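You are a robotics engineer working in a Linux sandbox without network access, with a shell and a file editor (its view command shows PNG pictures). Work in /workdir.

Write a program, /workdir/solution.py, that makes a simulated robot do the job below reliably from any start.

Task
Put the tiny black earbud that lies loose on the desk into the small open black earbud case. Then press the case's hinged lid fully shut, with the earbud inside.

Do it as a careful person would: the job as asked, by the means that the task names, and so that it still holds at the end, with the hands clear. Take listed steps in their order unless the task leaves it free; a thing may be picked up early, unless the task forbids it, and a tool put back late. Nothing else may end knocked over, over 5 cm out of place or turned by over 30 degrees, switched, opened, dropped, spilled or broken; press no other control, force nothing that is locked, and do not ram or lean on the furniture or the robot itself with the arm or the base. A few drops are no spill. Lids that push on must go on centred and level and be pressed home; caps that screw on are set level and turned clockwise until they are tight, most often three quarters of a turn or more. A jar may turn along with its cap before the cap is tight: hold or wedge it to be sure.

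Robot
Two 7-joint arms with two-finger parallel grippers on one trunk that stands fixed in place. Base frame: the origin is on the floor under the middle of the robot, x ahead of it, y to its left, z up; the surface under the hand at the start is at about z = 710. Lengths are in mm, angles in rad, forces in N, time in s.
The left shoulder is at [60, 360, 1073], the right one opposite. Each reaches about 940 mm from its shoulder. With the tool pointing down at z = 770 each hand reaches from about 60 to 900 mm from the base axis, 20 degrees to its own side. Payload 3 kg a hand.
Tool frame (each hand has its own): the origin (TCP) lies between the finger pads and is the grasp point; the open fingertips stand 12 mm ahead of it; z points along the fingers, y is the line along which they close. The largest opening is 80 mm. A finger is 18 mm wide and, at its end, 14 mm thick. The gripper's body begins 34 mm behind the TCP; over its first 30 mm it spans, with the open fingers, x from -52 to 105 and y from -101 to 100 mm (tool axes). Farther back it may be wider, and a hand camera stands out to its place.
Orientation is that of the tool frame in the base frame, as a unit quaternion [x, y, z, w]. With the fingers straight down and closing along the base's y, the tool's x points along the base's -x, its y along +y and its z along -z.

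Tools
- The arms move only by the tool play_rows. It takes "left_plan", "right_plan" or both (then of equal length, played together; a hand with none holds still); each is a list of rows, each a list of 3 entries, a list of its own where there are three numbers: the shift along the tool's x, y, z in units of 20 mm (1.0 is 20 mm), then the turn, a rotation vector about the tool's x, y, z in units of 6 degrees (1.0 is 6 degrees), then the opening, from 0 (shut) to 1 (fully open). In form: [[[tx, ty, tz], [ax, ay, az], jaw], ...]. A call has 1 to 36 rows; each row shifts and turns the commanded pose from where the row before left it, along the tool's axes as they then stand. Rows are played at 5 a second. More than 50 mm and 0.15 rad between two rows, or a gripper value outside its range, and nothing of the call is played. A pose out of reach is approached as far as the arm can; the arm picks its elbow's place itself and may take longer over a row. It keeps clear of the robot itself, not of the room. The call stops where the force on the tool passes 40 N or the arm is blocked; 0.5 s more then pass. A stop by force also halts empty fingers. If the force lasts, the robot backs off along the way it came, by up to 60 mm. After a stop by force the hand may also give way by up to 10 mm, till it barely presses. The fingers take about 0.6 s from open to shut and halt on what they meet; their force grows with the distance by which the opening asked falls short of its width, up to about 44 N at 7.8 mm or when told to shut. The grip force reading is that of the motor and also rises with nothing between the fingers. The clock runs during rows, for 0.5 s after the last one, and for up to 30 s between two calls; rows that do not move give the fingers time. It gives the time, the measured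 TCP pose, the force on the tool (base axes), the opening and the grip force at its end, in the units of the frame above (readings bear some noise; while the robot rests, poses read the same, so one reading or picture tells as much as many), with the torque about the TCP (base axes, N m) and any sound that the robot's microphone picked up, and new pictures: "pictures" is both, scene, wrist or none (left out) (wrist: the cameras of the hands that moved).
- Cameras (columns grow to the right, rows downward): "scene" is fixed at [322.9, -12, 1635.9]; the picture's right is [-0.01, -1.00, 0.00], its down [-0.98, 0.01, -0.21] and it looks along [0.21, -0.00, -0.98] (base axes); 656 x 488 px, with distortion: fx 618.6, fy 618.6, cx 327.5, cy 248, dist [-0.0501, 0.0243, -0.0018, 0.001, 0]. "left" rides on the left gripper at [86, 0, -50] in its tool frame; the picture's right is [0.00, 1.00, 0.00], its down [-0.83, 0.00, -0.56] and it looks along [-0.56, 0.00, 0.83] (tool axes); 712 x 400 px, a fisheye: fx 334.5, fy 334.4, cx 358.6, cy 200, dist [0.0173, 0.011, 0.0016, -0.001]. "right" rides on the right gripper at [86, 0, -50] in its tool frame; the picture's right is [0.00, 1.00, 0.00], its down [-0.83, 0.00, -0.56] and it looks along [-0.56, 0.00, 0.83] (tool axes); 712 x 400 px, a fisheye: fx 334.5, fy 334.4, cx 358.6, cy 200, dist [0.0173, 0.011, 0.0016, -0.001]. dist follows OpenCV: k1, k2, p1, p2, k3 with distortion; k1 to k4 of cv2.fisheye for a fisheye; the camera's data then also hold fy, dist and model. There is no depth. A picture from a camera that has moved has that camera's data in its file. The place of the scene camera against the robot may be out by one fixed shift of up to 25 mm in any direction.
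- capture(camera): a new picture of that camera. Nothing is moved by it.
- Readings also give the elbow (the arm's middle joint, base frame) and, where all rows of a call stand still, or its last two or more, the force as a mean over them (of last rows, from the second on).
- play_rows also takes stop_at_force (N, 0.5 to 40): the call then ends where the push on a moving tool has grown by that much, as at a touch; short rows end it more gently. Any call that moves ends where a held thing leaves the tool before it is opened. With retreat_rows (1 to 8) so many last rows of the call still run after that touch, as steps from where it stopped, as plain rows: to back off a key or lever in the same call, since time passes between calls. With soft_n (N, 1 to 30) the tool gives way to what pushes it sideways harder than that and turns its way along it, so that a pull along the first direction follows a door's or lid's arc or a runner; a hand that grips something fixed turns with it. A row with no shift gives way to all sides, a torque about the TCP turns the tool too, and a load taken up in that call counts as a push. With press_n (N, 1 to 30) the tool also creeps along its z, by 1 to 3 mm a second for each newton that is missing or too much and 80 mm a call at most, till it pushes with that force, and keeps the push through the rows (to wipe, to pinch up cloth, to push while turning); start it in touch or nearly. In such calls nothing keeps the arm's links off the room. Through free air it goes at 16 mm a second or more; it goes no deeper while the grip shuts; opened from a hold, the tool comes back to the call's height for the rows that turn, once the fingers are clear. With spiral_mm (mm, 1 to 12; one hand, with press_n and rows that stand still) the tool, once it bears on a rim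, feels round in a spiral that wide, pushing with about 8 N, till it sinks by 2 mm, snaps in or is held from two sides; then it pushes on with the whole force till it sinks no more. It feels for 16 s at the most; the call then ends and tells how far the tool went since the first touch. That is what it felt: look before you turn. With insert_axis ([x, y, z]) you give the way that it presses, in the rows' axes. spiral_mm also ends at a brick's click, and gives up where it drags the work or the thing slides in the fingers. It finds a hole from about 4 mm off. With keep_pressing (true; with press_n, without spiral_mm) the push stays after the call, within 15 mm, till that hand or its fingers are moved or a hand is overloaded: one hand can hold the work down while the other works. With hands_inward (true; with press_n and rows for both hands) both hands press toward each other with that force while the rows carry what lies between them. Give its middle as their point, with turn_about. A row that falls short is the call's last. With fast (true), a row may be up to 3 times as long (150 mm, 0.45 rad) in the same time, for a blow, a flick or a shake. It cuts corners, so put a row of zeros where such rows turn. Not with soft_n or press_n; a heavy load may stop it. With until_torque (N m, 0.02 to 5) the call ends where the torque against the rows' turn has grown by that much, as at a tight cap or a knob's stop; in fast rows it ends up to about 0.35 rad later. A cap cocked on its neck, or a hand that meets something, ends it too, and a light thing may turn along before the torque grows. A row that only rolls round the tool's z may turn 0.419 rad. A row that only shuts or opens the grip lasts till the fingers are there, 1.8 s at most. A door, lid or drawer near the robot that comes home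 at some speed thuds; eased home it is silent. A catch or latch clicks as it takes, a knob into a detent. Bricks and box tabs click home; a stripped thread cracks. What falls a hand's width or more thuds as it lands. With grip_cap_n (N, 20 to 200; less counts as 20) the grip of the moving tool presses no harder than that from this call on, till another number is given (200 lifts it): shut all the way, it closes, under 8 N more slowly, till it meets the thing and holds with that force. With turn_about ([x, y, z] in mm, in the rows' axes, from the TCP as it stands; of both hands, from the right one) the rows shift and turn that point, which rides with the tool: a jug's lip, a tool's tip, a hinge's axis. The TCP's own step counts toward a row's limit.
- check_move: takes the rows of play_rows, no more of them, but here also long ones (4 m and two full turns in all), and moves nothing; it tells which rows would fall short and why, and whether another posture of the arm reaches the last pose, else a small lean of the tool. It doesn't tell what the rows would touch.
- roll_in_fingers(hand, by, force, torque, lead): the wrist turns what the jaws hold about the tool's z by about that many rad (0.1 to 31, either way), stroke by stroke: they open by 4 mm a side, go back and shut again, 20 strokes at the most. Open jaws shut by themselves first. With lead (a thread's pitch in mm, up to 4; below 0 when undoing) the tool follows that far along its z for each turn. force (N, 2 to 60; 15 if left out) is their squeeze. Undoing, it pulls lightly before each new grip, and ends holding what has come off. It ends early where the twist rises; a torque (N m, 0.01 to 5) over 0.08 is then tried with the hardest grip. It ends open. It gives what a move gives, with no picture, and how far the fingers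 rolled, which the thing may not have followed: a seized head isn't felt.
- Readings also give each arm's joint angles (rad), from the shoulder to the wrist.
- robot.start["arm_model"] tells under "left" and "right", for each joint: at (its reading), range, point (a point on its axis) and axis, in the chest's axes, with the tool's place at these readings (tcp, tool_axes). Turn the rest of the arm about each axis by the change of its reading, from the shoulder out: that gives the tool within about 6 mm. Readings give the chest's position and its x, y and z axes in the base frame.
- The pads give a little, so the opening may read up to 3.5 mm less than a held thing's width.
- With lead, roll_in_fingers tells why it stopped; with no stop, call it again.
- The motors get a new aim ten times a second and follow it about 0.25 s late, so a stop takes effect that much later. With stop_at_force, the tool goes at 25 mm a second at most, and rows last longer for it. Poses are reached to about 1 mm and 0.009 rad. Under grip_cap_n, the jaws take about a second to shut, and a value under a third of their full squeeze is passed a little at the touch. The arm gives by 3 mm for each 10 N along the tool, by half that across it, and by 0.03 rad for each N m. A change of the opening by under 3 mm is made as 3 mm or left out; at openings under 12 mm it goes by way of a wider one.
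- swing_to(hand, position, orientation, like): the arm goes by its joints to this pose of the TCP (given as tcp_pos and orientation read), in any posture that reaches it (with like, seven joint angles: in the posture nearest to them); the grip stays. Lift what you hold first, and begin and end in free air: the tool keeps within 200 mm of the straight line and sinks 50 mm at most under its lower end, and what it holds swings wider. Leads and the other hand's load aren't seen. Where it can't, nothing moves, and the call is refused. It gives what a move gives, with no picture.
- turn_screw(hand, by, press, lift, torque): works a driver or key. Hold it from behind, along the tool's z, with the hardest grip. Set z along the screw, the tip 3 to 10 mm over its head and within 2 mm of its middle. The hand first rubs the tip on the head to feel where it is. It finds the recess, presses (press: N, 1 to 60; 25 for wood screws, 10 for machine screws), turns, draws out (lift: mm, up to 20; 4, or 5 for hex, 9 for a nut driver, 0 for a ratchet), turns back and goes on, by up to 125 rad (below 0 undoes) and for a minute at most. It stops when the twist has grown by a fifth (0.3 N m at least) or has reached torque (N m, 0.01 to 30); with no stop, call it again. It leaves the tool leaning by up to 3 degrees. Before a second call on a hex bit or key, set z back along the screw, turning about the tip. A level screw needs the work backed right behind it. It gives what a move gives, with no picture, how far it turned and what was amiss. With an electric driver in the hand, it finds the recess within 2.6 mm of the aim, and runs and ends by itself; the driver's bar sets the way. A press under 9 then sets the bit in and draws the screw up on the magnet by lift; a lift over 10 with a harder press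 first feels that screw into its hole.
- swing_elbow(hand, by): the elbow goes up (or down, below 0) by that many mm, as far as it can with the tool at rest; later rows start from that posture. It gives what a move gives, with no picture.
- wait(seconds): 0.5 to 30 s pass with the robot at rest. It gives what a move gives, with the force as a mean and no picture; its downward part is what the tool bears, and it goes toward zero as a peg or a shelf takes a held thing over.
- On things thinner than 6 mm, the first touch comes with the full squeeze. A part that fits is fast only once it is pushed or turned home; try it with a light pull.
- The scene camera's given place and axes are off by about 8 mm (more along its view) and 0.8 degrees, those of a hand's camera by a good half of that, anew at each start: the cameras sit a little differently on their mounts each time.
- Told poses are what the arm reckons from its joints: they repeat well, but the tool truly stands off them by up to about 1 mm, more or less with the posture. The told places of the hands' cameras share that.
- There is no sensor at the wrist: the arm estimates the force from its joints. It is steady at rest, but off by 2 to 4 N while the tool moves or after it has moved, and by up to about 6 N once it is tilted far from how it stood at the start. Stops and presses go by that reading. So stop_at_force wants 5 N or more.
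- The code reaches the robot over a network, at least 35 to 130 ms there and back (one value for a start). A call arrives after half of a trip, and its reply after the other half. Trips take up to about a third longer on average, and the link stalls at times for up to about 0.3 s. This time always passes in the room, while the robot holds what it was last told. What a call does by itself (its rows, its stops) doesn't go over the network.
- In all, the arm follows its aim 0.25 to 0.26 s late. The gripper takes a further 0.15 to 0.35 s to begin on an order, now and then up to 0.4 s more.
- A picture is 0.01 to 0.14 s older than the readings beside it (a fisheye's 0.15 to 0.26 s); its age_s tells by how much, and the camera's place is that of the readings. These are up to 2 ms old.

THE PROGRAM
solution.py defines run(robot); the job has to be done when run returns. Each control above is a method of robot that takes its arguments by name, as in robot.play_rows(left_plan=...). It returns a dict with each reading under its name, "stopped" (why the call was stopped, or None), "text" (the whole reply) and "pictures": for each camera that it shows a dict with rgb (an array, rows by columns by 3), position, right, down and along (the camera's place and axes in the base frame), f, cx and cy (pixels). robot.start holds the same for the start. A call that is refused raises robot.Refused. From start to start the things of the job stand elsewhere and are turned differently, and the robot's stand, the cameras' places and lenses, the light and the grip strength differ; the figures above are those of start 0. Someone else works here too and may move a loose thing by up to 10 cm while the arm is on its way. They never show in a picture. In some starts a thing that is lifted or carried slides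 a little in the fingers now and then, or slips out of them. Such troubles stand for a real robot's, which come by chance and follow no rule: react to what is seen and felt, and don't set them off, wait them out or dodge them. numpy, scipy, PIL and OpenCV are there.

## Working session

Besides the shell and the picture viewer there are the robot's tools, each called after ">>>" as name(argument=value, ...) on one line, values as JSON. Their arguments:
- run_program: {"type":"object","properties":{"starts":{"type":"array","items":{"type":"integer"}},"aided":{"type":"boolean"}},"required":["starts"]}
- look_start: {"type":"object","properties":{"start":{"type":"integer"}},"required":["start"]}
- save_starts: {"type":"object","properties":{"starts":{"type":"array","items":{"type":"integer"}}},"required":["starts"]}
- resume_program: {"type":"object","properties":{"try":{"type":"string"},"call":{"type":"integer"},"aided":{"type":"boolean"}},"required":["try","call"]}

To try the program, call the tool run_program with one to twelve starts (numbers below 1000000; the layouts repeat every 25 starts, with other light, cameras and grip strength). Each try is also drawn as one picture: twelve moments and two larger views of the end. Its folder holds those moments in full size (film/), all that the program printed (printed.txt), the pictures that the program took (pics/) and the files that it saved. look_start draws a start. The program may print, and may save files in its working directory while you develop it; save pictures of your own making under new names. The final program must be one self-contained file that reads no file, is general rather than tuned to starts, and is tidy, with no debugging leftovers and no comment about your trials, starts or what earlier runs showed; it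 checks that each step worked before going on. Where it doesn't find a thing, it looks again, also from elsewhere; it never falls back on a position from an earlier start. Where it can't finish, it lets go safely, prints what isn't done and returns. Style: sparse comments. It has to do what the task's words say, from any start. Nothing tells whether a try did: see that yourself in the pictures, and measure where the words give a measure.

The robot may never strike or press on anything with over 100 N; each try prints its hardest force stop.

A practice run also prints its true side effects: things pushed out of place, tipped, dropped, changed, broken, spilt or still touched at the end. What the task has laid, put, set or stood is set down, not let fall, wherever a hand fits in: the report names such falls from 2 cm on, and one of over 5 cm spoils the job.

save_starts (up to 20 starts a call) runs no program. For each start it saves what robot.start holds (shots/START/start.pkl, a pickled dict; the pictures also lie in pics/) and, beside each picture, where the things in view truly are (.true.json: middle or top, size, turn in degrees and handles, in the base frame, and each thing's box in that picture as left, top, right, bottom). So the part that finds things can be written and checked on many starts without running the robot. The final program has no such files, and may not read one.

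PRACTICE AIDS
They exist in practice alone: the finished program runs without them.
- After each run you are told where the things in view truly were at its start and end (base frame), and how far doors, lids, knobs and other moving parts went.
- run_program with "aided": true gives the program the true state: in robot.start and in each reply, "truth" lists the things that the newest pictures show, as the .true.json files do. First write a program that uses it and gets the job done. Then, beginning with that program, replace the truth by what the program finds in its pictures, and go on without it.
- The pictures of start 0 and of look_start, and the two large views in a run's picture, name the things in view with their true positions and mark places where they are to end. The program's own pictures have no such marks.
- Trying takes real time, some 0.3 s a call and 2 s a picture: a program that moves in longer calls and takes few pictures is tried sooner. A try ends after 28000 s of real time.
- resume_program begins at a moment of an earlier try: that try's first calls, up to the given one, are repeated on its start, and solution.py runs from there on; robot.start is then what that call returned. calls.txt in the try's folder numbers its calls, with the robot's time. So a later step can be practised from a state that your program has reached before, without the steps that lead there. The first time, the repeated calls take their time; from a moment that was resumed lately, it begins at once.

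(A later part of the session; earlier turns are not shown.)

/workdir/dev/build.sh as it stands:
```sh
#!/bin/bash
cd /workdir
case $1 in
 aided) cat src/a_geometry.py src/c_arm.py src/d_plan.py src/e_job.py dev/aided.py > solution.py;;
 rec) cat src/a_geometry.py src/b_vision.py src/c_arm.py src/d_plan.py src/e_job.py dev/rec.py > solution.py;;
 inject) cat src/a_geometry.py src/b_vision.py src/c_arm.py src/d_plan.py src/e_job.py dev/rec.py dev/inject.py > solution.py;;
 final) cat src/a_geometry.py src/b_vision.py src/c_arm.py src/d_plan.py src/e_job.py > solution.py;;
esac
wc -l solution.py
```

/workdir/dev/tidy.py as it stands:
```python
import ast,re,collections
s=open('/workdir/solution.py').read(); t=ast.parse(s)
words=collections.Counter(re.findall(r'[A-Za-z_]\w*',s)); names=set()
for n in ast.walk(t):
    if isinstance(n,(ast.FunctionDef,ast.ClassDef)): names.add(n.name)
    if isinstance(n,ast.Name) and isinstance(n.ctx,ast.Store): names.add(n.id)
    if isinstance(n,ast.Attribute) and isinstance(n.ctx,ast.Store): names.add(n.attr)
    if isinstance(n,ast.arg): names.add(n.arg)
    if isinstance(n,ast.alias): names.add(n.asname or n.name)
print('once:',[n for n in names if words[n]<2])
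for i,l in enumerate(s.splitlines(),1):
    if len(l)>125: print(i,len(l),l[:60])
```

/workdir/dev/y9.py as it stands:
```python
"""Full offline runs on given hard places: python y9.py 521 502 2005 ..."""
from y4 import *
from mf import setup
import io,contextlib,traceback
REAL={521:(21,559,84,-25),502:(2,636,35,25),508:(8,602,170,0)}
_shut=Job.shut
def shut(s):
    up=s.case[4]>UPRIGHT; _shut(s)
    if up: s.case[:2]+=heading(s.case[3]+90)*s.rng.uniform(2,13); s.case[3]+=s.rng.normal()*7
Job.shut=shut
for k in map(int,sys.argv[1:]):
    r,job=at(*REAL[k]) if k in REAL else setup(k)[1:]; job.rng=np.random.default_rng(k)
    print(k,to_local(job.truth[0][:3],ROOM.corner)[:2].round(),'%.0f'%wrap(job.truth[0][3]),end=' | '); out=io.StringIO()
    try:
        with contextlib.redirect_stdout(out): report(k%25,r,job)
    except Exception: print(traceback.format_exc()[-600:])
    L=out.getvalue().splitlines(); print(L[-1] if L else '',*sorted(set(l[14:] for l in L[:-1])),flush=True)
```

```bash
cd /workdir/dev; export OMP_NUM_THREADS=1; cat /tmp/a.txt | tail -1; pkill -f y9.py; (python sim.py 20 22 24 0 2 4 6 8 10 12 14 16 18 > /tmp/s0.txt 2>&1 &) ; timeout 570 python sim.py 21 23 1 3 5 7 9 11 13 15 17 19 > /tmp/s1.txt 2>&1; cat /tmp/s0.txt /tmp/s1.txt
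```

```text
2105 [151.  66.] 89 | 5 ok room 5 j 0.11 rows 609 laden 32 z79 stray 0.52 t68 carry[p72 r20 lid100 o80 59mm 15deg] draw[p-30 r73 30mm] gripL[p-30 r5 o80 d-15] putL[p-24 r16 fall18 tilt6 ac-0 y-90] shutL[p42 r22] shutL[p-12 r25] carryL[p36 r29 lid0 o80 25mm 3deg]
20 ok room 12 j 0.35 rows 504 laden 35 z56 stray 0.70 t96 draw[p-18 r22 30mm] carry[p-36 r22 lid100 o80 111mm -15deg] grip[p-6 r26 o46 d9] put[p-6 r21 fall11 tilt0 ac-0 y-90] shut[p0 r31] shut[p0 r21] carry[p-24 r12 lid0 o80 109mm -5deg]
22 ok room 16 j 0.27 rows 376 laden 38 z50 stray 0.70 t25 draw[p-30 r23 60mm] grip[p-18 r28 o46 d0] put[p-18 r18 fall3 tilt0 ac-2 y90] shut[p-36 r22] shut[p-30 r22] carry[p-24 r24 lid0 o58 24mm 10deg]
24 ok room 24 j 0.33 rows 259 laden 30 z49 stray 0.00 t11 grip[p-24 r26 o64 d25] put[p-18 r69 fall1 tilt6 ac-2 y90] shut[p0 r35] shut[p0 r28]
0 ok room 19 j 0.34 rows 284 laden 36 z54 stray 0.00 t7 grip[p12 r27 o64 d-11] put[p12 r20 fall14 tilt0 ac0 y100] shut[p0 r23] shut[p-18 r25]
2 ok room 18 j 0.22 rows 448 laden 45 z47 stray 0.33 t28 draw[p-30 r23 60mm] grip[p-30 r19 o80 d10] put[p-30 r21 fall18 tilt0 ac0 y90] shut[p0 r30] shut[p0 r31] carry[p36 r23 lid0 o80 46mm -12deg]
4 ok room 17 j 0.31 rows 336 laden 36 z79 stray 0.45 t24 draw[p24 r22 30mm] grip[p-18 r23 o46 d7] put[p-18 r19 fall14 tilt0 ac-0 y-90] shut[p-18 r22] shut[p-30 r24]
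6 ok room 22 j 0.29 rows 260 laden 22 z48 stray 0.00 t5 grip[p-18 r60 o46 d0] put[p-30 r30 fall3 tilt-12 ac-0 y90] shut[p-30 r23] shut[p0 r22]
8 ok room 10 j 0.36 rows 390 laden 27 z47 stray 0.70 t45 draw[p-30 r11 90mm] grip[p-12 r21 o80 d3] put[p-12 r21 fall14 tilt0 ac-0 y-80] shut[p-30 r22] shut[p-24 r26] carry[p-24 r9 lid0 o58 70mm 28deg]
10 ok room 21 j 0.19 rows 263 laden 24 z47 stray 0.00 t7 grip[p-18 r64 o46 d8] put[p-18 r28 fall3 tilt0 ac-2 y90] shut[p-42 r23] shut[p-18 r23]
12 ok room 21 j 0.35 rows 258 laden 34 z46 stray 0.00 t9 grip[p0 r73 o46 d1] put[p0 r21 fall11 tilt0 ac0 y80] shut[p0 r24] shut[p0 r22]
14 ok room 16 j 0.14 rows 419 laden 46 z50 stray 0.52 t20 draw[p6 r20 60mm] grip[p6 r29 o46 d31] put[p-18 r16 fall1 tilt-24 ac2 y90] shut[p0 r21] shut[p0 r25] carry[p6 r24 lid0 o58 24mm -12deg]
16 ok room 11 j 0.22 rows 418 laden 43 z46 stray 0.70 t30 draw[p-48 r20 60mm] grip[p-12 r29 o46 d0] put[p-12 r11 fall3 tilt0 ac-0 y90] shut[p-48 r25] shut[p-24 r22] carry[p-30 r22 lid0 o58 15mm -0deg]
21 ok room 6 j 0.20 rows 478 laden 32 z48 stray 0.70 t72 draw[p6 r13 30mm] draw[p-24 r15 90mm] grip[p-12 r74 o46 d4] put[p-6 r13 fall1 tilt6 ac-0 y90] shut[p0 r19] shut[p6 r25] carry[p-18 r7 lid0 o80 73mm 23deg]
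23 ok room 9 j 0.24 rows 317 laden 62 z51 stray 0.00 t16 grip[p-30 r9 o80 d-18] put[p-24 r25 fall11 tilt6 ac-0 y90] shut[p-36 r22] shut[p-36 r23]
1 ok room 12 j 0.30 rows 443 laden 33 z49 stray 0.52 t53 draw[p48 r16 105mm] grip[p-12 r71 o46 d3] put[p-12 r26 fall14 tilt0 ac-0 y-80] shut[p-30 r23] shut[p-24 r23] carry[p-30 r12 lid0 o80 76mm 19deg]
3 ok room 19 j 0.28 rows 383 laden 30 z83 stray 0.00 t29 draw[p18 r23 60mm] grip[p-24 r62 o46 d0] put[p-24 r22 fall18 tilt0 ac-2 y-100] shut[p-30 r23] shut[p-24 r23] carry[p-24 r21 lid0 o58 51mm -22deg]
5 ok room 5 j 0.28 rows 576 laden 76 z61 stray 0.70 t35 draw[p42 r33 45mm] gripL[p-30 r5 o80 d-15] LAY gripL[p-24 r22 o80 d6] putL[p-24 r22 fall18 tilt0 ac-2 y-80] shutL[p36 r23] shutL[p-18 r23]
7 ok room 5 j 0.33 rows 346 laden 64 z54 stray 0.00 t29 grip[p6 r7 o80 d-26] put[p6 r38 fall3 tilt0 ac0 y-90] shut[p0 r27] shut[p0 r33]
9 ok room 11 j 0.35 rows 278 laden 26 z47 stray 0.00 t10 grip[p-18 r11 o64 d10] put[p-18 r21 fall18 tilt0 ac0 y-100] shut[p24 r26] shut[p24 r20]
11 ok room 13 j 0.18 rows 458 laden 64 z51 stray 0.70 t47 draw[p-42 r18 135mm] grip[p36 r25 o46 d3] put[p36 r24 fall11 tilt0 ac-2 y-80] shut[p-18 r23] shut[p-24 r23] carry[p-24 r13 lid0 o58 120mm -19deg]
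13 ok room 17 j 0.32 rows 287 laden 33 z47 stray 0.00 t8 grip[p-12 r24 o46 d-1] put[p-12 r21 fall3 tilt0 ac0 y90] shut[p-36 r23] shut[p-12 r25]
15 ok room 16 j 0.13 rows 287 laden 41 z81 stray 0.00 t16 grip[p24 r16 o80 d-14] put[p24 r22 fall18 tilt0 ac-0 y90] shut[p-12 r23] shut[p0 r29]
17 ok room 12 j 0.23 rows 398 laden 70 z52 stray 0.00 t14 grip[p42 r13 o64 d13] LAY grip[p-6 r29 o64 d18] put[p18 r17 fall1 tilt24 ac2 y-90] shut[p0 r30] shut[p0 r33]
19 ok room 13 j 0.30 rows 422 laden 59 z159 stray 0.00 t16 grip[p-12 r21 o64 d28] put[p-12 r13 fall18 tilt0 ac-0 y100] shut[p6 r23] shut[p0 r21]
```

```bash
cd /workdir/dev; export OMP_NUM_THREADS=1; tail -1 /tmp/s0.txt; timeout 500 python sim_old.py 20; cd ..; ls runs | tail -12; grep -l "" runs/*/*20*/printed.txt 2>/dev/null | head -20
```

```text
18 ok room 18 j 0.30 rows 452 laden 64 z47 stray 0.52 t45 draw[p-36 r24 105mm] grip[p12 r21 o64 d19] put[p12 r19 fall18 tilt0 ac-0 y80] shut[p-12 r25] shut[p-24 r23] carry[p-24 r19 lid0 o58 72mm -30deg]
20 ok room 3 j 0.34 rows 492 laden 38 z56 stray 0.70 t112 draw[p-18 r22 30mm] draw[p48 r6 105mm] grip[p-12 r27 o46 d3] put[p-12 r22 fall14 tilt0 ac0 y-80] shut[p0 r23] shut[p-18 r24] carry[p-24 r12 lid0 o80 86mm 7deg]
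047_start514
047_start515
047_start519
047_start521
047_start530
048_start0
048_start13
048_start4
048_start9
049_start502
049_start510
049_start521
```

```bash
cd /workdir; dev/build.sh final; python dev/tidy.py; awk 'length>125' solution.py | wc -l; awk '{ if (length>m) m=length } END {print m}' solution.py; python -m pyflakes solution.py 2>/dev/null; cp solution.py solution_final_v8.py; cp -r src src_bak11; cat src/b_vision.py
```

```text
1543 solution.py
once: ['run', 'data']
0
124

# ---------------------------------------------------------------- what things look like

def slab(half, corner, levels):
    """The corners of a rounded box, from pairs of height and inset."""
    angle = (np.arange(4)[:, None] * 90 + np.linspace(0, 90, 7)).ravel()
    middle = np.repeat([[1, 1], [-1, 1], [-1, -1], [1, -1]], 7, 0) * (np.array(half) - corner)
    return np.vstack([np.c_[middle + (corner - inset) * heading(angle), np.full(28, z)] for z, inset in levels])


CASE_BODY = slab(CASE_HALF, CASE_CORNER, [(0, 3), (4.3, 0), (18.4, 0), (CASE_RIM, 0.5)])
CASE_LID = slab(CASE_HALF, CASE_CORNER, [(22.7, 1.5), (23.7, 0), (30.2, 0), (32.65, 3.1)])
BUD_BODY = slab([8.55, 7.05], 5.7, [(0, 1.5), (2, 0), (8, 0), (10, 1.5)])
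BUD_TIP = slab([3.8, 3.8], 3.8, [(6.5, 3), (7.5, 1.1), (10.2, 0), (12.9, 1.1), (13.9, 3)]) + [6, 4.1, 0]


def case_parts(case):
    lid = (CASE_LID - HINGE) @ turn("x", max(case[4], -8)) + HINGE
    return [to_world(part, case) for part in (CASE_BODY, lid)]


def bud_parts(bud):
    return [to_world(part, bud) for part in (BUD_BODY, BUD_TIP)]


def silhouette(parts, step, view, place):
    """The outline of a thing made of convex parts: its points, as a function of the place, and their normals."""
    offsets = [part - view.eye() for part in parts(place)]
    sight = np.vstack(offsets).mean(0)
    right = unit(np.cross(sight, view.axes[1]))
    frame = np.array([right, np.cross(unit(sight), right)])
    flats = [(part @ frame.T * (sight @ sight / np.maximum(part @ sight, 1))[:, None]) for part in offsets]
    hulls = [spatial.ConvexHull(flat) for flat in flats]
    picks, first, weights, normals = np.eye(sum(map(len, flats))), 0, [], []
    for flat, hull in zip(flats, hulls):
        a, b = hull.vertices, np.roll(hull.vertices, -1)
        sides = flat[b] - flat[a]
        marks = np.r_[0, np.cumsum(np.linalg.norm(sides, axis=1))]
        side, share = np.divmod(np.interp(np.linspace(0, marks[-1], int(min(marks[-1] / step, 200)), endpoint=False),
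                                          marks, range(len(marks))), 1)
        side, share = side.astype(int), share[:, None]
        points, outward = flat[a[side]] + share * sides[side], unit(sides[side, ::-1] * [1, -1])
        bare = np.all([((points + way * outward) @ other.equations[:, :2].T + other.equations[:, 2]).max(1) > 0
                       for other in hulls if other is not hull for way in (0.3, step, 2 * step)], 0)
        weights.append((picks[first + a[side]] * (1 - share) + picks[first + b[side]] * share)[bare])
        normals.append(outward[bare] @ frame)
        first += len(flat)
    weights = np.vstack(weights)
    return lambda moved: weights @ np.vstack(parts(moved)), np.vstack(normals)


case_outline = functools.partial(silhouette, case_parts, 2.5)
bud_outline = functools.partial(silhouette, bud_parts, 1.2)


def straight(edges):
    """Points and normals along edges given as (start, end, normal, number of points)."""
    return (np.vstack([np.linspace(a, b, count) for a, b, _, count in edges]),
            np.vstack([np.tile(normal, (count, 1)) for *_, normal, count in edges]))


MAT_EDGES = [((14, 0, MAT), (Room.MAT_DEPTH - 14, 0, MAT), (0, 1, 0), 50),
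             ((0, -14, MAT), (0, -130, MAT), (-1, 0, 0), 20),
             ((Room.MAT_DEPTH, -14, MAT), (Room.MAT_DEPTH, -100, MAT), (1, 0, 0), 20)]
DESK_EDGES = [((Room.FRONT, 10, 0), (Room.FRONT, 270, 0), (1, 0, 0), 50),
              ((80, Room.LEFT, 0), (330, Room.LEFT, 0), (0, -1, 0), 15)]
PAD_EDGES = [((8.75, 9.5, -3), (8.75, 9.5, 9), (0, 1, 0), 10),
             ((8.75, 3.5, 10.2), (8.75, 8, 10.2), (0, 0, 1), 6),
             ((-8.75, 3.5, -5.3), (-8.75, 7, -5.3), (-1, 0, 0), 4)]


def flat_outline(edges, view, corner):
    points, normals = straight(edges)
    points[:, 2] *= ((to_local(view.eye(), corner) - points) * normals).sum(1) < 0
    return functools.partial(to_world, points), normals @ turn("z", corner[3]).T


mat_outline = functools.partial(flat_outline, MAT_EDGES)
desk_outline = functools.partial(flat_outline, MAT_EDGES + DESK_EDGES)


def pad_outline(view, _=None):
    """The edges of the dark finger pads."""
    points, normals = straight(PAD_EDGES)
    points[:, 1] += view.opening / 2
    points, normals = (np.vstack([part, part * [1, -1, 1]]) @ view.tool.T for part in (points, normals))
    return lambda _=None: points + view.tcp, normals


# ---------------------------------------------------------------- a hand camera's picture

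class View:
    """The mount is the camera's error against its given place: a shift and a turn in the tool frame."""

    MOUNT_PLAY = np.array([5, 5, 5, 0.4, 0.4, 0.4])

    def __init__(self, picture, tcp, tool, opening, mount, laden=False):
        self.tcp, self.tool, self.opening, self.mount, self.laden = tcp, tool, opening, mount, laden
        self.axes = np.array([picture[name] for name in ("right", "down", "along")], float)
        self.focus, self.centre = np.array([picture["f"], picture["fy"]]), np.array([picture["cx"], picture["cy"]])
        self.lens = np.r_[np.array(picture["dist"])[::-1], 1]
        self.grey = cv2.GaussianBlur(np.asarray(picture["rgb"], np.float32)[..., :2].mean(2), (0, 0), 0.7)
        self.shades = np.log(self.grey + 6)
        self.clear = None

    def eye(self, mount=None):
        return self.tcp + self.tool @ (CAMERA + (self.mount if mount is None else mount)[:3])

    def project(self, points, mount=None):
        mount = self.mount if mount is None else mount
        axes = self.axes @ Rotation.from_rotvec(self.tool @ mount[3:], degrees=True).as_matrix().T
        rays = (points - self.eye(mount)) @ axes.T
        radius = np.hypot(rays[..., :1], rays[..., 1:2]) + 1e-9
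        angle = np.minimum(np.arctan2(radius, rays[..., 2:]), 1.5)
        return self.centre + self.focus * rays[..., :2] * (angle * np.polyval(self.lens, angle ** 2) / radius)

    def mask(self, room, parts=()):
        """Leave out the pixels that show the lens's rim, the hand, the furniture or these convex parts."""
        size = self.grey.shape[::-1]
        spread = (np.dstack(np.meshgrid(*(np.arange(2, side, 5) for side in size))) - self.centre) / self.focus
        radius, angles = np.linalg.norm(spread, axis=-1, keepdims=True) + 1e-9, np.linspace(0, 1.5, 50)
        angle = np.interp(radius, angles * np.polyval(self.lens, angles ** 2), angles)
        clear = angle[..., 0] < 1.04
        if room is not None:
            rays = np.dstack([spread / radius * np.sin(angle), np.cos(angle)]) @ self.axes
            far = (self.eye()[2] - DESK) / np.maximum(-rays[..., 2:], 0.2)
            clear &= np.all([room.gap(self.eye() + rays * far * share) > 3 for share in np.linspace(0.05, 1, 36)], 0)
        clear = cv2.resize(clear.astype(np.uint8), size, interpolation=cv2.INTER_NEAREST)
        tip = box_points([-8.75, -1.5, -4.6], [8.75, 14.3, 11], 20)
        link = np.array([(x, y + out, z) for x in (-9, 9) for y in (7, 15) for z, out in ((-4.6, 0), (-24, 16), (-40, 16))])
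        hand = [(part + [0, self.opening / 2, 0]) * [1, side, 1] for part in (tip, link) for side in (1, -1)]
        hand += [box_points([-12, -9, -6], [12, 9, 15], 30)] * self.laden
        for part in [*parts, *(part @ self.tool.T + self.tcp for part in hand)]:
            cv2.fillConvexPoly(clear, cv2.convexHull(self.project(part).astype(np.int32)), 0)
        self.clear = cv2.erode(clear, np.ones((5, 5), np.uint8), borderValue=0) > 0
        return self

    def shows(self, pixels):
        columns, rows = np.moveaxis(np.clip(pixels.round(), 0, np.array(self.grey.shape[::-1]) - 1).astype(int), -1, 0)
        return self.clear[rows, columns]

    def shade(self, points, masked=True):
        """The logarithm of the brightness at the points, NaN where the picture doesn't show them."""
        pixels = self.project(points)
        shades = ndimage.map_coordinates(self.shades, np.moveaxis(pixels, -1, 0)[::-1], order=1, cval=np.nan)
        return np.where(self.shows(pixels), shades, np.nan) if masked else shades

    def scale(self, points):
        """Pixels per mm."""
        return self.focus[0] / np.linalg.norm(points - self.eye(), axis=-1).mean()

    def edges(self, points, normals, reach):
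        """The steepest rise in brightness along each normal: its pixel, its direction and whether it is distinct."""
        pixels = self.project(points)
        across = unit(self.project(points + 0.1 * normals) - pixels + 1e-9)
        ways = np.arange(-reach - 1, reach + 1.1, 0.25)
        lines = pixels[:, None] + ways[:, None] * across[:, None]
        grey = ndimage.map_coordinates(self.grey, np.moveaxis(lines, -1, 0)[::-1], order=1) + 6
        rise = (grey[:, 8:] - grey[:, :-8]) / np.sqrt(grey[:, 8:] + grey[:, :-8])
        best, rows = rise.argmax(1), np.arange(len(points))
        distinct = (best > 0) & (best < rise.shape[1] - 1) & (grey[rows, best + 8] > 1.15 * grey[rows, best])
        return lines[rows, best + 4], across, distinct


# ---------------------------------------------------------------- fitting shapes to pictures

NO_SHIFT = np.zeros((1, 3))


def contrast(view, points, normals, margin, masked=True):
    """For each outline point, from -1 to 1: whether it is dark on its inner side; NaN where it isn't seen."""
    outer, inner = (view.shade(points + side * margin * normals, masked) for side in (1, -1))
    return np.tanh((outer - inner) / 0.4)


def polls(views, outline, place, shifts, margin):
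    """For each view: the contrast along an outline at each shift from the place, and each point's share in its area."""
    for view in views:
        points, normals = outline(view, place)
        points = points(place)
        yield (contrast(view, points + shifts[:, None], normals, max(margin, 1.5 / view.scale(points))),
               ((points - points.mean(0)) * normals).sum(1))


def match(*trial, needed=0.5):
    """How well an outline fits the pictures: 1 at best, less where not the needed part of it is seen."""
    total, seen = np.sum([np.mean([np.nan_to_num(votes), np.isfinite(votes)], -1) for votes, _ in polls(*trial)], 0)
    return total / np.maximum(seen + 0.05, needed)


def evidence(*trial):
    """How much dark an outline explains, so that a whole thing wins over a part of it."""
    return sum(np.nansum((votes - 0.35) * shares, 1) for votes, shares in polls(*trial))


def sweep(views, outline, places, reach, step, measure=match):
    """The best fit on a grid round each of the places, the best first."""
    ways = np.arange(-reach, reach + 0.1, step)
    shifts = combine(ways, ways, [0])
    scores = np.array([measure(views, outline, place, shifts, step) for place in places])
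    fits = np.array(places)
    fits[:, :3] += shifts[scores.argmax(1)]
    return fits[np.argsort(-scores.max(1))]


def refine(views, things, reaches, free_mount=False):
    """Draw outlines onto the edges near them. Each thing is (outline, place, play); returns the places.

    The views share one mount, which may be fitted along with them, whole or in part.
    """
    mount = views[0].mount
    values = np.concatenate([mount, *(place for _, place, _ in things)])
    play = np.concatenate([View.MOUNT_PLAY * free_mount, *(play for *_, play in things)])
    free, prior = play > 0, np.r_[np.zeros(6), values[6:]]
    cuts = np.cumsum([6, *(len(place) for _, place, _ in things)])[:-1]

    def residuals(guess, targets):
        values[free] = guess
        error, *places = np.split(values, cuts)
        return np.concatenate([(guess - prior[free]) / play[free] / 2, *(
            ((view.project(points(places[number])[used], error) - pixels) * across).sum(1)
            for view, number, points, used, pixels, across in targets)])

    for reach in reaches:
        targets = []
        for view in views:
            for number, ((outline, _, _), place) in enumerate(zip(things, np.split(values, cuts)[1:])):
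                points, normals = outline(view, place)
                pixels, across, used = view.edges(points(place), normals, max(reach * view.scale(points(place)), 2))
                used &= view.shows(pixels) | (outline is pad_outline)
                targets.append((view, number, points, used, pixels[used], across[used]))
        values[free] = optimize.least_squares(residuals, values[free], args=(targets,), x_scale=play[free],
                                              loss="cauchy", f_scale=max(reach / 2, 0.5), max_nfev=8).x
        mount[:] = values[:6]
    return np.split(values, cuts)[1:]


def calibrate(views, room):
    """Fit the camera's mount to the finger pads and the mat; returns the score and the mat's corner."""
    shifts = combine(*[np.arange(-13.2, 13.3, 1.2)] * 3)
    score = -((shifts / View.MOUNT_PLAY[:3]) ** 2).sum(1) / 2
    views[0].mount[:] = 0
    for view in views:
        points, normals = pad_outline(view)
        score += np.nansum(contrast(view, points() - (shifts @ view.tool.T)[:, None], normals, 0.8, masked=False), 1)
    views[0].mount[:3] = shifts[score.argmax()]
    corner = sweep([view.mask(room) for view in views], desk_outline, [room.corner], 30, 2)[0]
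    play = [5, 5, 0, 0.02]
    corner, = refine(views, [(desk_outline, corner, play)], (14, 8, 4), free_mount=np.arange(6) > 2)
    corner = refine(views, [(pad_outline, [], []), (mat_outline, corner, play)], (4, 2.5, 1.5, 1), free_mount=True)[1]
    return match(views, desk_outline, corner, NO_SHIFT, 2)[0], corner


def spots(views, room, radius, margin, height):
    """Where something dark of about that size lies on the desk, the likeliest first."""
    ring = circle(1, 0, 16)
    grid = to_world(combine(range(0, 345, 3), range(-150, 390, 3), [height]), room.corner).reshape(115, -1, 3)
    votes = np.concatenate([np.fmin(*np.split(contrast(view, grid[:, :, None] + radius * ring, ring, margin), 2, -1))
                            for view in views], -1)
    score = np.nansum(votes, -1) / np.maximum(np.isfinite(votes).sum(-1), 8) * (room.gap(grid) > radius / 2)
    score = ndimage.gaussian_filter(score, radius / 9)
    peaks = (score == ndimage.maximum_filter(score, radius // 2 + 3)) & (score > 0.1)
    return [np.r_[spot[:2], room.level(spot)] for spot in grid[peaks][np.argsort(-score[peaks])[:6]]]


def guesses(views, outline, seeds, turns, reach, step, play):
    """Places near the seeds, turned in any of these ways, where the outline may lie."""
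    return [refine(views, [(outline, place, play)], (2 * step, step, 1, 0.7))[0] for seed in seeds
            for place in sweep(views, outline, [np.r_[seed, way] for way in turns], reach, step, evidence)[:10]]


def best_fit(views, outline, places, trust=lambda place: 1):
    """The place that explains most, or None if it doesn't fit well."""
    best = max(places, key=lambda place: trust(place) * evidence(views, outline, place, NO_SHIFT, 1)[0], default=None)
    return best if places and match(views, outline, best, NO_SHIFT, 1, needed=0.75)[0] > 0.7 else None


def find_case(views, room, last, latched):
    """With its lid low the case looks like itself turned round, so then it is taken to face about as it last did."""
    seeds, play = spots([view.mask(room) for view in views], room, 32, 22, 14), [5, 5, 0, 8, 10]
    turns, lid, places = combine(range(0, 360, 15), [] if latched else [LID_OPEN]), LID_OPEN, []
    if last is not None:
        seeds, lid, places = [*seeds, last[:3]], last[4], refine(views, [(case_outline, last, play)], (2, 1, 0.7))
        turns = np.vstack([turns, combine(last[3] + np.arange(-75, 76, 15), [0] if latched else range(0, 101, 20))])
    places += guesses(views, case_outline, seeds, turns, 28, 4, play)
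    return best_fit(views, case_outline, places, lambda case: max(1 - abs(case[4] - lid) / 80, 0.78))


def find_bud(views, room, case):
    seeds = spots([view.mask(room, case_parts(case)) for view in views], room, 9, 6, 6)
    return best_fit(views, bud_outline, guesses(views, bud_outline, seeds, range(0, 360, 30), 4, 1, [3, 3, 0, 20]))


def slip(view, outline, place):
    """How well a thing fits at about its place, how much better farther off, and the slight shift that suits it."""
    shifts = combine(*[np.arange(-18, 18.1, 0.75)] * 2, [0])
    scores = match([view], outline, place, shifts, 1)
    best = np.argmax(scores - 0.015 * (shifts ** 2).sum(1))
    return scores[best], scores.max() - scores[best], shifts[best]


def askew(view, pitch):
    """Signs that the held earbud is off its seat: more than a glint is light there, and the other side is dark."""
    middle, line = view.tcp + view.tool @ held_bud(pitch)[:, :3].mean(0), view.tool[:, 1]
    probes = middle + np.outer([-3, 3, -6, 6, 10, -10], unit(np.cross(middle - view.eye(), line)))
    *seat, beside = np.split(np.median(view.shade(probes[:, None] + np.outer(range(-4, 5), line), masked=False), 1), 3)
    pads = view.tcp + combine([8.75], np.array([-1, 1]) * (view.opening / 2 + 5), range(0, 9, 2)) @ view.tool.T
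    return np.max(np.minimum(*seat) - np.maximum(beside, np.median(view.shade(pads, masked=False))))


def filled(view, case):
    """How well the earbud's outline fits something lighter in the dark of the open case."""
    shifts = to_world(combine(np.arange(-22, 22.1, 1.2), np.arange(-8.4, 8.5, 1.2), [CASE_FLOOR]), case) - case[:3]
    sight = case[:3] + [0, 0, 8] + np.outer(range(0, 70, 2), unit(view.eye() - case[:3]))
    shifts, view = shifts[(case_gap(sight[:, None] + shifts, case) > 2).all(0)], view.mask(None)
    return max(-match([view], bud_outline, np.r_[case[:3], yaw], shifts, 1.5, needed=1).min(initial=0)
               for yaw in range(0, 360, 20))
```

>>> run_program(starts=[620,621,622,623,624,601,605,607,608,611,616,617])

```text
start 620: the program ran to its end; ended at 283 s after 88 calls; force stops 0; side effects: none; picture: runs/050_start620/film.png
truly, at the start (base frame, mm): earbud middle [456.0, 52.0, 716.0], turned 159.0 degrees; earbud case middle [498.0, 127.0, 720.0], turned 175.0 degrees; earbud case lid middle [496.0, 100.0, 747.0], turned to 100.0 degrees (shut 0.0, open 100.0); microphone mute button middle [571.0, 191.0, 893.0], slid to -0.0 (shut 0.0, open 2.0); microphone arm middle [585.0, 296.0, 813.0], turned to 0.0 degrees (shut -50.0, open 15.0); microphone forearm middle [656.0, 290.0, 884.0], turned to -0.0 degrees (shut -40.0, open 60.0); microphone middle [564.0, 174.0, 860.0], turned to -0.0 degrees (shut -10.0, open 45.0); headset middle [650.0, 435.0, 801.0], turned -90.0 degrees; left ctrl key middle [556.0, -246.0, 729.0], slid to -0.0 (shut 0.0, open 3.0); left shift key middle [575.0, -255.0, 730.0], slid to -0.0 (shut 0.0, open 3.0); caps key middle [594.0, -251.0, 731.0], slid to -0.0 (shut 0.0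, open 3.0); sys key middle [556.0, -270.0, 729.0], slid to -0.0 (shut 0.0, open 3.0); tab key middle [613.0, -248.0, 732.0], slid to -0.0 (shut 0.0, open 3.0); tick key middle [632.0, -243.0, 733.0], slid to -0.0 (shut 0.0, open 3.0); a key middle [594.0, -277.0, 731.0], slid to -0.0 (shut 0.0, open 3.0); z key middle [575.0, -286.0, 730.0], slid to -0.0 (shut 0.0, open 3.0)
truly, at the end (base frame, mm): earbud middle [499.0, 85.0, 720.0], turned -106.0 degrees; earbud case middle [491.0, 94.0, 720.0], turned 164.0 degrees; earbud case lid middle [491.0, 94.0, 736.0], turned to -0.0 degrees (shut 0.0, open 100.0); microphone arm middle [585.0, 296.0, 813.0], turned to 0.0 degrees (shut -50.0, open 15.0); microphone mute button middle [571.0, 191.0, 893.0], slid to -0.0 (shut 0.0, open 2.0); microphone forearm middle [656.0, 290.0, 884.0], turned to -0.0 degrees (shut -40.0, open 60.0); aluminium wrist rest middle [493.0, -390.0, 722.0], turned -90.0 degrees; microphone middle [564.0, 174.0, 860.0], turned to -0.0 degrees (shut -10.0, open 45.0); right alt key middle [556.0, -433.0, 729.0], slid to -0.0 (shut 0.0, open 3.0); fn key middle [556.0, -452.0, 729.0], slid to -0.0 (shut 0.0, open 3.0); right ctrl key middle [556.0, -471.0, 729.0], slid to -0.0 (shut 0.0, open 3.0); left key middle [556.0, -490.0, 729.0], slid to -0.0 (shut 0.0, open 3.0); down key middle [556.0, -509.0, 729.0], slid to -0.0 (shut 0.0, open 3.0); space key middle [556.0, -365.0, 729.0], slid to -0.0 (shut 0.0, open 3.0); dot key middle [575.0, -438.0, 730.0], slid to -0.0 (shut 0.0, open 3.0); slash key middle [575.0, -457.0, 730.0], slid to -0.0 (shut 0.0, open 3.0)
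truly, parts that move: earbud case lid turns from 0 (shut) to 100 (open) degrees: 100 at the start, -0 to 100 on the way, -0 at the end; microphone mute button slides from 0 (shut) to 2 (open) mm: -0 at the start, -0 to -0 on the way, -0 at the end; microphone arm turns from -50 (shut) to 15 (open) degrees: 0 at the start, 0 to 0 on the way, 0 at the end; microphone forearm turns from -40 (shut) to 60 (open) degrees: -0 at the start, -0 to -0 on the way, -0 at the end; microphone turns from -10 (shut) to 45 (open) degrees: -0 at the start, -0 to -0 on the way, -0 at the end; left ctrl key slides from 0 (shut) to 3 (open) mm: -0 at the start, -0 to -0 on the way, -0 at the end; left shift key slides from 0 (shut) to 3 (open) mm: -0 at the start, -0 to -0 on the way, -0 at the end; caps key slides from 0 (shut) to 3 (open) mm: -0 at the start, -0 to -0 on the way, -0 at the end
Trying again: the case is not seen where it was.
Done: the earbud is in the case and the lid is shut.

start 621: the program ran to its end; ended at 488 s after 156 calls; force stops 0; side effects: earbud case was pushed out of place; picture: runs/050_start621/film.png
truly, at the start (base frame, mm): earbud middle [363.0, -70.0, 716.0], turned 152.0 degrees; earbud case middle [487.0, 107.0, 720.0], turned -45.0 degrees; earbud case lid middle [506.0, 126.0, 747.0], turned to 100.0 degrees (shut 0.0, open 100.0); brown phone middle [607.0, -159.0, 828.0], turned 1.0 degrees; microphone forearm middle [456.0, 240.0, 884.0], turned to -0.0 degrees (shut -40.0, open 60.0); headset middle [450.0, 385.0, 801.0], turned -90.0 degrees; microphone arm middle [385.0, 246.0, 813.0], turned to 0.0 degrees (shut -50.0, open 15.0); steel tumbler middle [561.0, 6.0, 796.0], turned -90.0 degrees; microphone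 mute button middle [371.0, 140.0, 893.0], slid to -0.0 (shut 0.0, open 2.0); small monitor middle [628.0, -418.0, 846.0], turned to -0.0 degrees (shut 0.0, open 20.0); microphone middle [364.0, 124.0, 860.0], turned to -0.0 degrees (shut -10.0, open 45.0); esc key middle [451.0, -294.0, 734.0], slid to -0.0 (shut 0.0, open 3.0); wide monitor middle [745.0, -424.0, 1135.0], turned to 0.0 degrees (shut -5.0, open 5.0); function one key middle [451.0, -313.0, 734.0], slid to -0.0 (shut 0.0, open 3.0); tick key middle [432.0, -294.0, 733.0], slid to -0.0 (shut 0.0, open 3.0); one key middle [432.0, -313.0, 733.0], slid to -0.0 (shut 0.0, open 3.0)
truly, at the end (base frame, mm): earbud case middle [424.0, 4.0, 720.0], turned -77.0 degrees; earbud case lid middle [424.0, 4.0, 736.0], turned to 0.0 degrees (shut 0.0, open 100.0); microphone forearm middle [456.0, 240.0, 884.0], turned to -0.0 degrees (shut -40.0, open 60.0); headset middle [450.0, 385.0, 801.0], turned -90.0 degrees; microphone arm middle [385.0, 246.0, 813.0], turned to 0.0 degrees (shut -50.0, open 15.0); small monitor middle [628.0, -418.0, 846.0], turned to -0.0 degrees (shut 0.0, open 20.0); u key middle [413.0, -436.0, 732.0], slid to -0.0 (shut 0.0, open 3.0); j key middle [394.0, -441.0, 731.0], slid to -0.0 (shut 0.0, open 3.0); i key middle [413.0, -455.0, 732.0], slid to -0.0 (shut 0.0, open 3.0); h key middle [394.0, -422.0, 731.0], slid to -0.0 (shut 0.0, open 3.0); y key middle [413.0, -417.0, 732.0], slid to -0.0 (shut 0.0, open 3.0); eight key middle [432.0, -446.0, 733.0], slid to -0.0 (shut 0.0, open 3.0); k key middle [394.0, -460.0, 731.0], slid to -0.0 (shut 0.0, open 3.0); seven key middle [432.0, -427.0, 733.0], slid to -0.0 (shut 0.0, open 3.0); n key middle [375.0, -431.0, 730.0],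 slid to -0.0 (shut 0.0, open 3.0); m key middle [375.0, -450.0, 730.0], slid to -0.0 (shut 0.0, open 3.0)
truly, parts that move: earbud case lid turns from 0 (shut) to 100 (open) degrees: 100 at the start, -0 to 100 on the way, 0 at the end; microphone forearm turns from -40 (shut) to 60 (open) degrees: -0 at the start, -0 to -0 on the way, -0 at the end; microphone arm turns from -50 (shut) to 15 (open) degrees: 0 at the start, 0 to 0 on the way, 0 at the end; microphone mute button slides from 0 (shut) to 2 (open) mm: -0 at the start, -0 to -0 on the way, -0 at the end; small monitor turns from 0 (shut) to 20 (open) degrees: -0 at the start, -0 to -0 on the way, -0 at the end; microphone turns from -10 (shut) to 45 (open) degrees: -0 at the start, -0 to -0 on the way, -0 at the end; esc key slides from 0 (shut) to 3 (open) mm: -0 at the start, -0 to -0 on the way, -0 at the end; wide monitor turns from -5 (shut) to 5 (open) degrees: 0 at the start, 0 to 0 on the way, 0 at the end
Trying again: no safe way to put the case back.
Trying again: no safe way to put the case back.
Trying again: no safe way to put the case back.
Trying again: no safe way to put the case back.
Trying again: no safe way to put the case back.
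Not done: the case is out of its place.

start 622: the program ran to its end; ended at 204 s after 80 calls; force stops 0; side effects: none; picture: runs/050_start622/film.png
truly, at the start (base frame, mm): earbud middle [625.0, 5.0, 716.0], turned -54.0 degrees; earbud case middle [470.0, 111.0, 720.0], turned -79.0 degrees; earbud case lid middle [497.0, 116.0, 747.0], turned to 100.0 degrees (shut 0.0, open 100.0); microphone forearm middle [606.0, 290.0, 884.0], turned to -0.0 degrees (shut -40.0, open 60.0); microphone mute button middle [521.0, 190.0, 893.0], slid to -0.0 (shut 0.0, open 2.0); microphone arm middle [535.0, 296.0, 813.0], turned to 0.0 degrees (shut -50.0, open 15.0); microphone middle [514.0, 174.0, 860.0], turned to -0.0 degrees (shut -10.0, open 45.0); brown phone middle [757.0, -109.0, 828.0], turned 1.0 degrees; esc key middle [601.0, -244.0, 734.0], slid to -0.0 (shut 0.0, open 3.0); tick key middle [582.0, -244.0, 733.0], slid to -0.0 (shut 0.0, open 3.0); function one key middle [601.0, -263.0, 734.0], slid to -0.0 (shut 0.0, open 3.0); one key middle [582.0, -263.0, 733.0], slid to -0.0 (shut 0.0, open 3.0); tab key middle [563.0, -248.0, 732.0], slid to -0.0 (shut 0.0, open 3.0); function two key middle [601.0, -282.0, 734.0], slid to -0.0 (shut 0.0, open 3.0); two key middle [582.0, -282.0, 733.0], slid to -0.0 (shut 0.0, open 3.0); caps key middle [544.0, -251.0, 731.0], slid to -0.0 (shut 0.0, open 3.0)
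truly, at the end (base frame, mm): earbud middle [455.0, 85.0, 720.0], turned -78.0 degrees; earbud case middle [448.0, 83.0, 720.0], turned -79.0 degrees; earbud case lid middle [448.0, 83.0, 736.0], turned to 0.0 degrees (shut 0.0, open 100.0); microphone forearm middle [606.0, 290.0, 884.0], turned to -0.0 degrees (shut -40.0, open 60.0); microphone arm middle [535.0, 296.0, 813.0], turned to 0.0 degrees (shut -50.0, open 15.0); microphone mute button middle [521.0, 190.0, 893.0], slid to -0.0 (shut 0.0, open 2.0); aluminium wrist rest middle [443.0, -390.0, 722.0], turned -90.0 degrees; microphone middle [514.0, 174.0, 860.0], turned to -0.0 degrees (shut -10.0, open 45.0); right alt key middle [506.0, -434.0, 729.0], slid to -0.0 (shut 0.0, open 3.0); fn key middle [506.0, -453.0, 729.0], slid to -0.0 (shut 0.0, open 3.0); headset middle [600.0, 435.0, 801.0], turned -90.0 degrees; right ctrl key middle [506.0, -472.0, 729.0], slid to -0.0 (shut 0.0, open 3.0); left key middle [506.0, -491.0, 729.0], slid to -0.0 (shut 0.0, open 3.0); dot key middle [525.0, -438.0, 730.0], slid to -0.0 (shut 0.0, open 3.0); slash key middle [525.0, -457.0, 730.0], slid to -0.0 (shut 0.0, open 3.0); comma key middle [525.0, -419.0, 730.0], slid to -0.0 (shut 0.0, open 3.0)
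truly, parts that move: earbud case lid turns from 0 (shut) to 100 (open) degrees: 100 at the start, -0 to 100 on the way, 0 at the end; microphone forearm turns from -40 (shut) to 60 (open) degrees: -0 at the start, -0 to -0 on the way, -0 at the end; microphone mute button slides from 0 (shut) to 2 (open) mm: -0 at the start, -0 to -0 on the way, -0 at the end; microphone arm turns from -50 (shut) to 15 (open) degrees: 0 at the start, 0 to 0 on the way, 0 at the end; microphone turns from -10 (shut) to 45 (open) degrees: -0 at the start, -0 to -0 on the way, -0 at the end; esc key slides from 0 (shut) to 3 (open) mm: -0 at the start, -0 to -0 on the way, -0 at the end; tick key slides from 0 (shut) to 3 (open) mm: -0 at the start, -0 to -0 on the way, -0 at the end; function one key slides from 0 (shut) to 3 (open) mm: -0 at the start, -0 to -0 on the way, -0 at the end
Done: the earbud is in the case and the lid is shut.

start 623: the program ran to its end; ended at 189 s after 73 calls; force stops 0; side effects: none; picture: runs/050_start623/film.png
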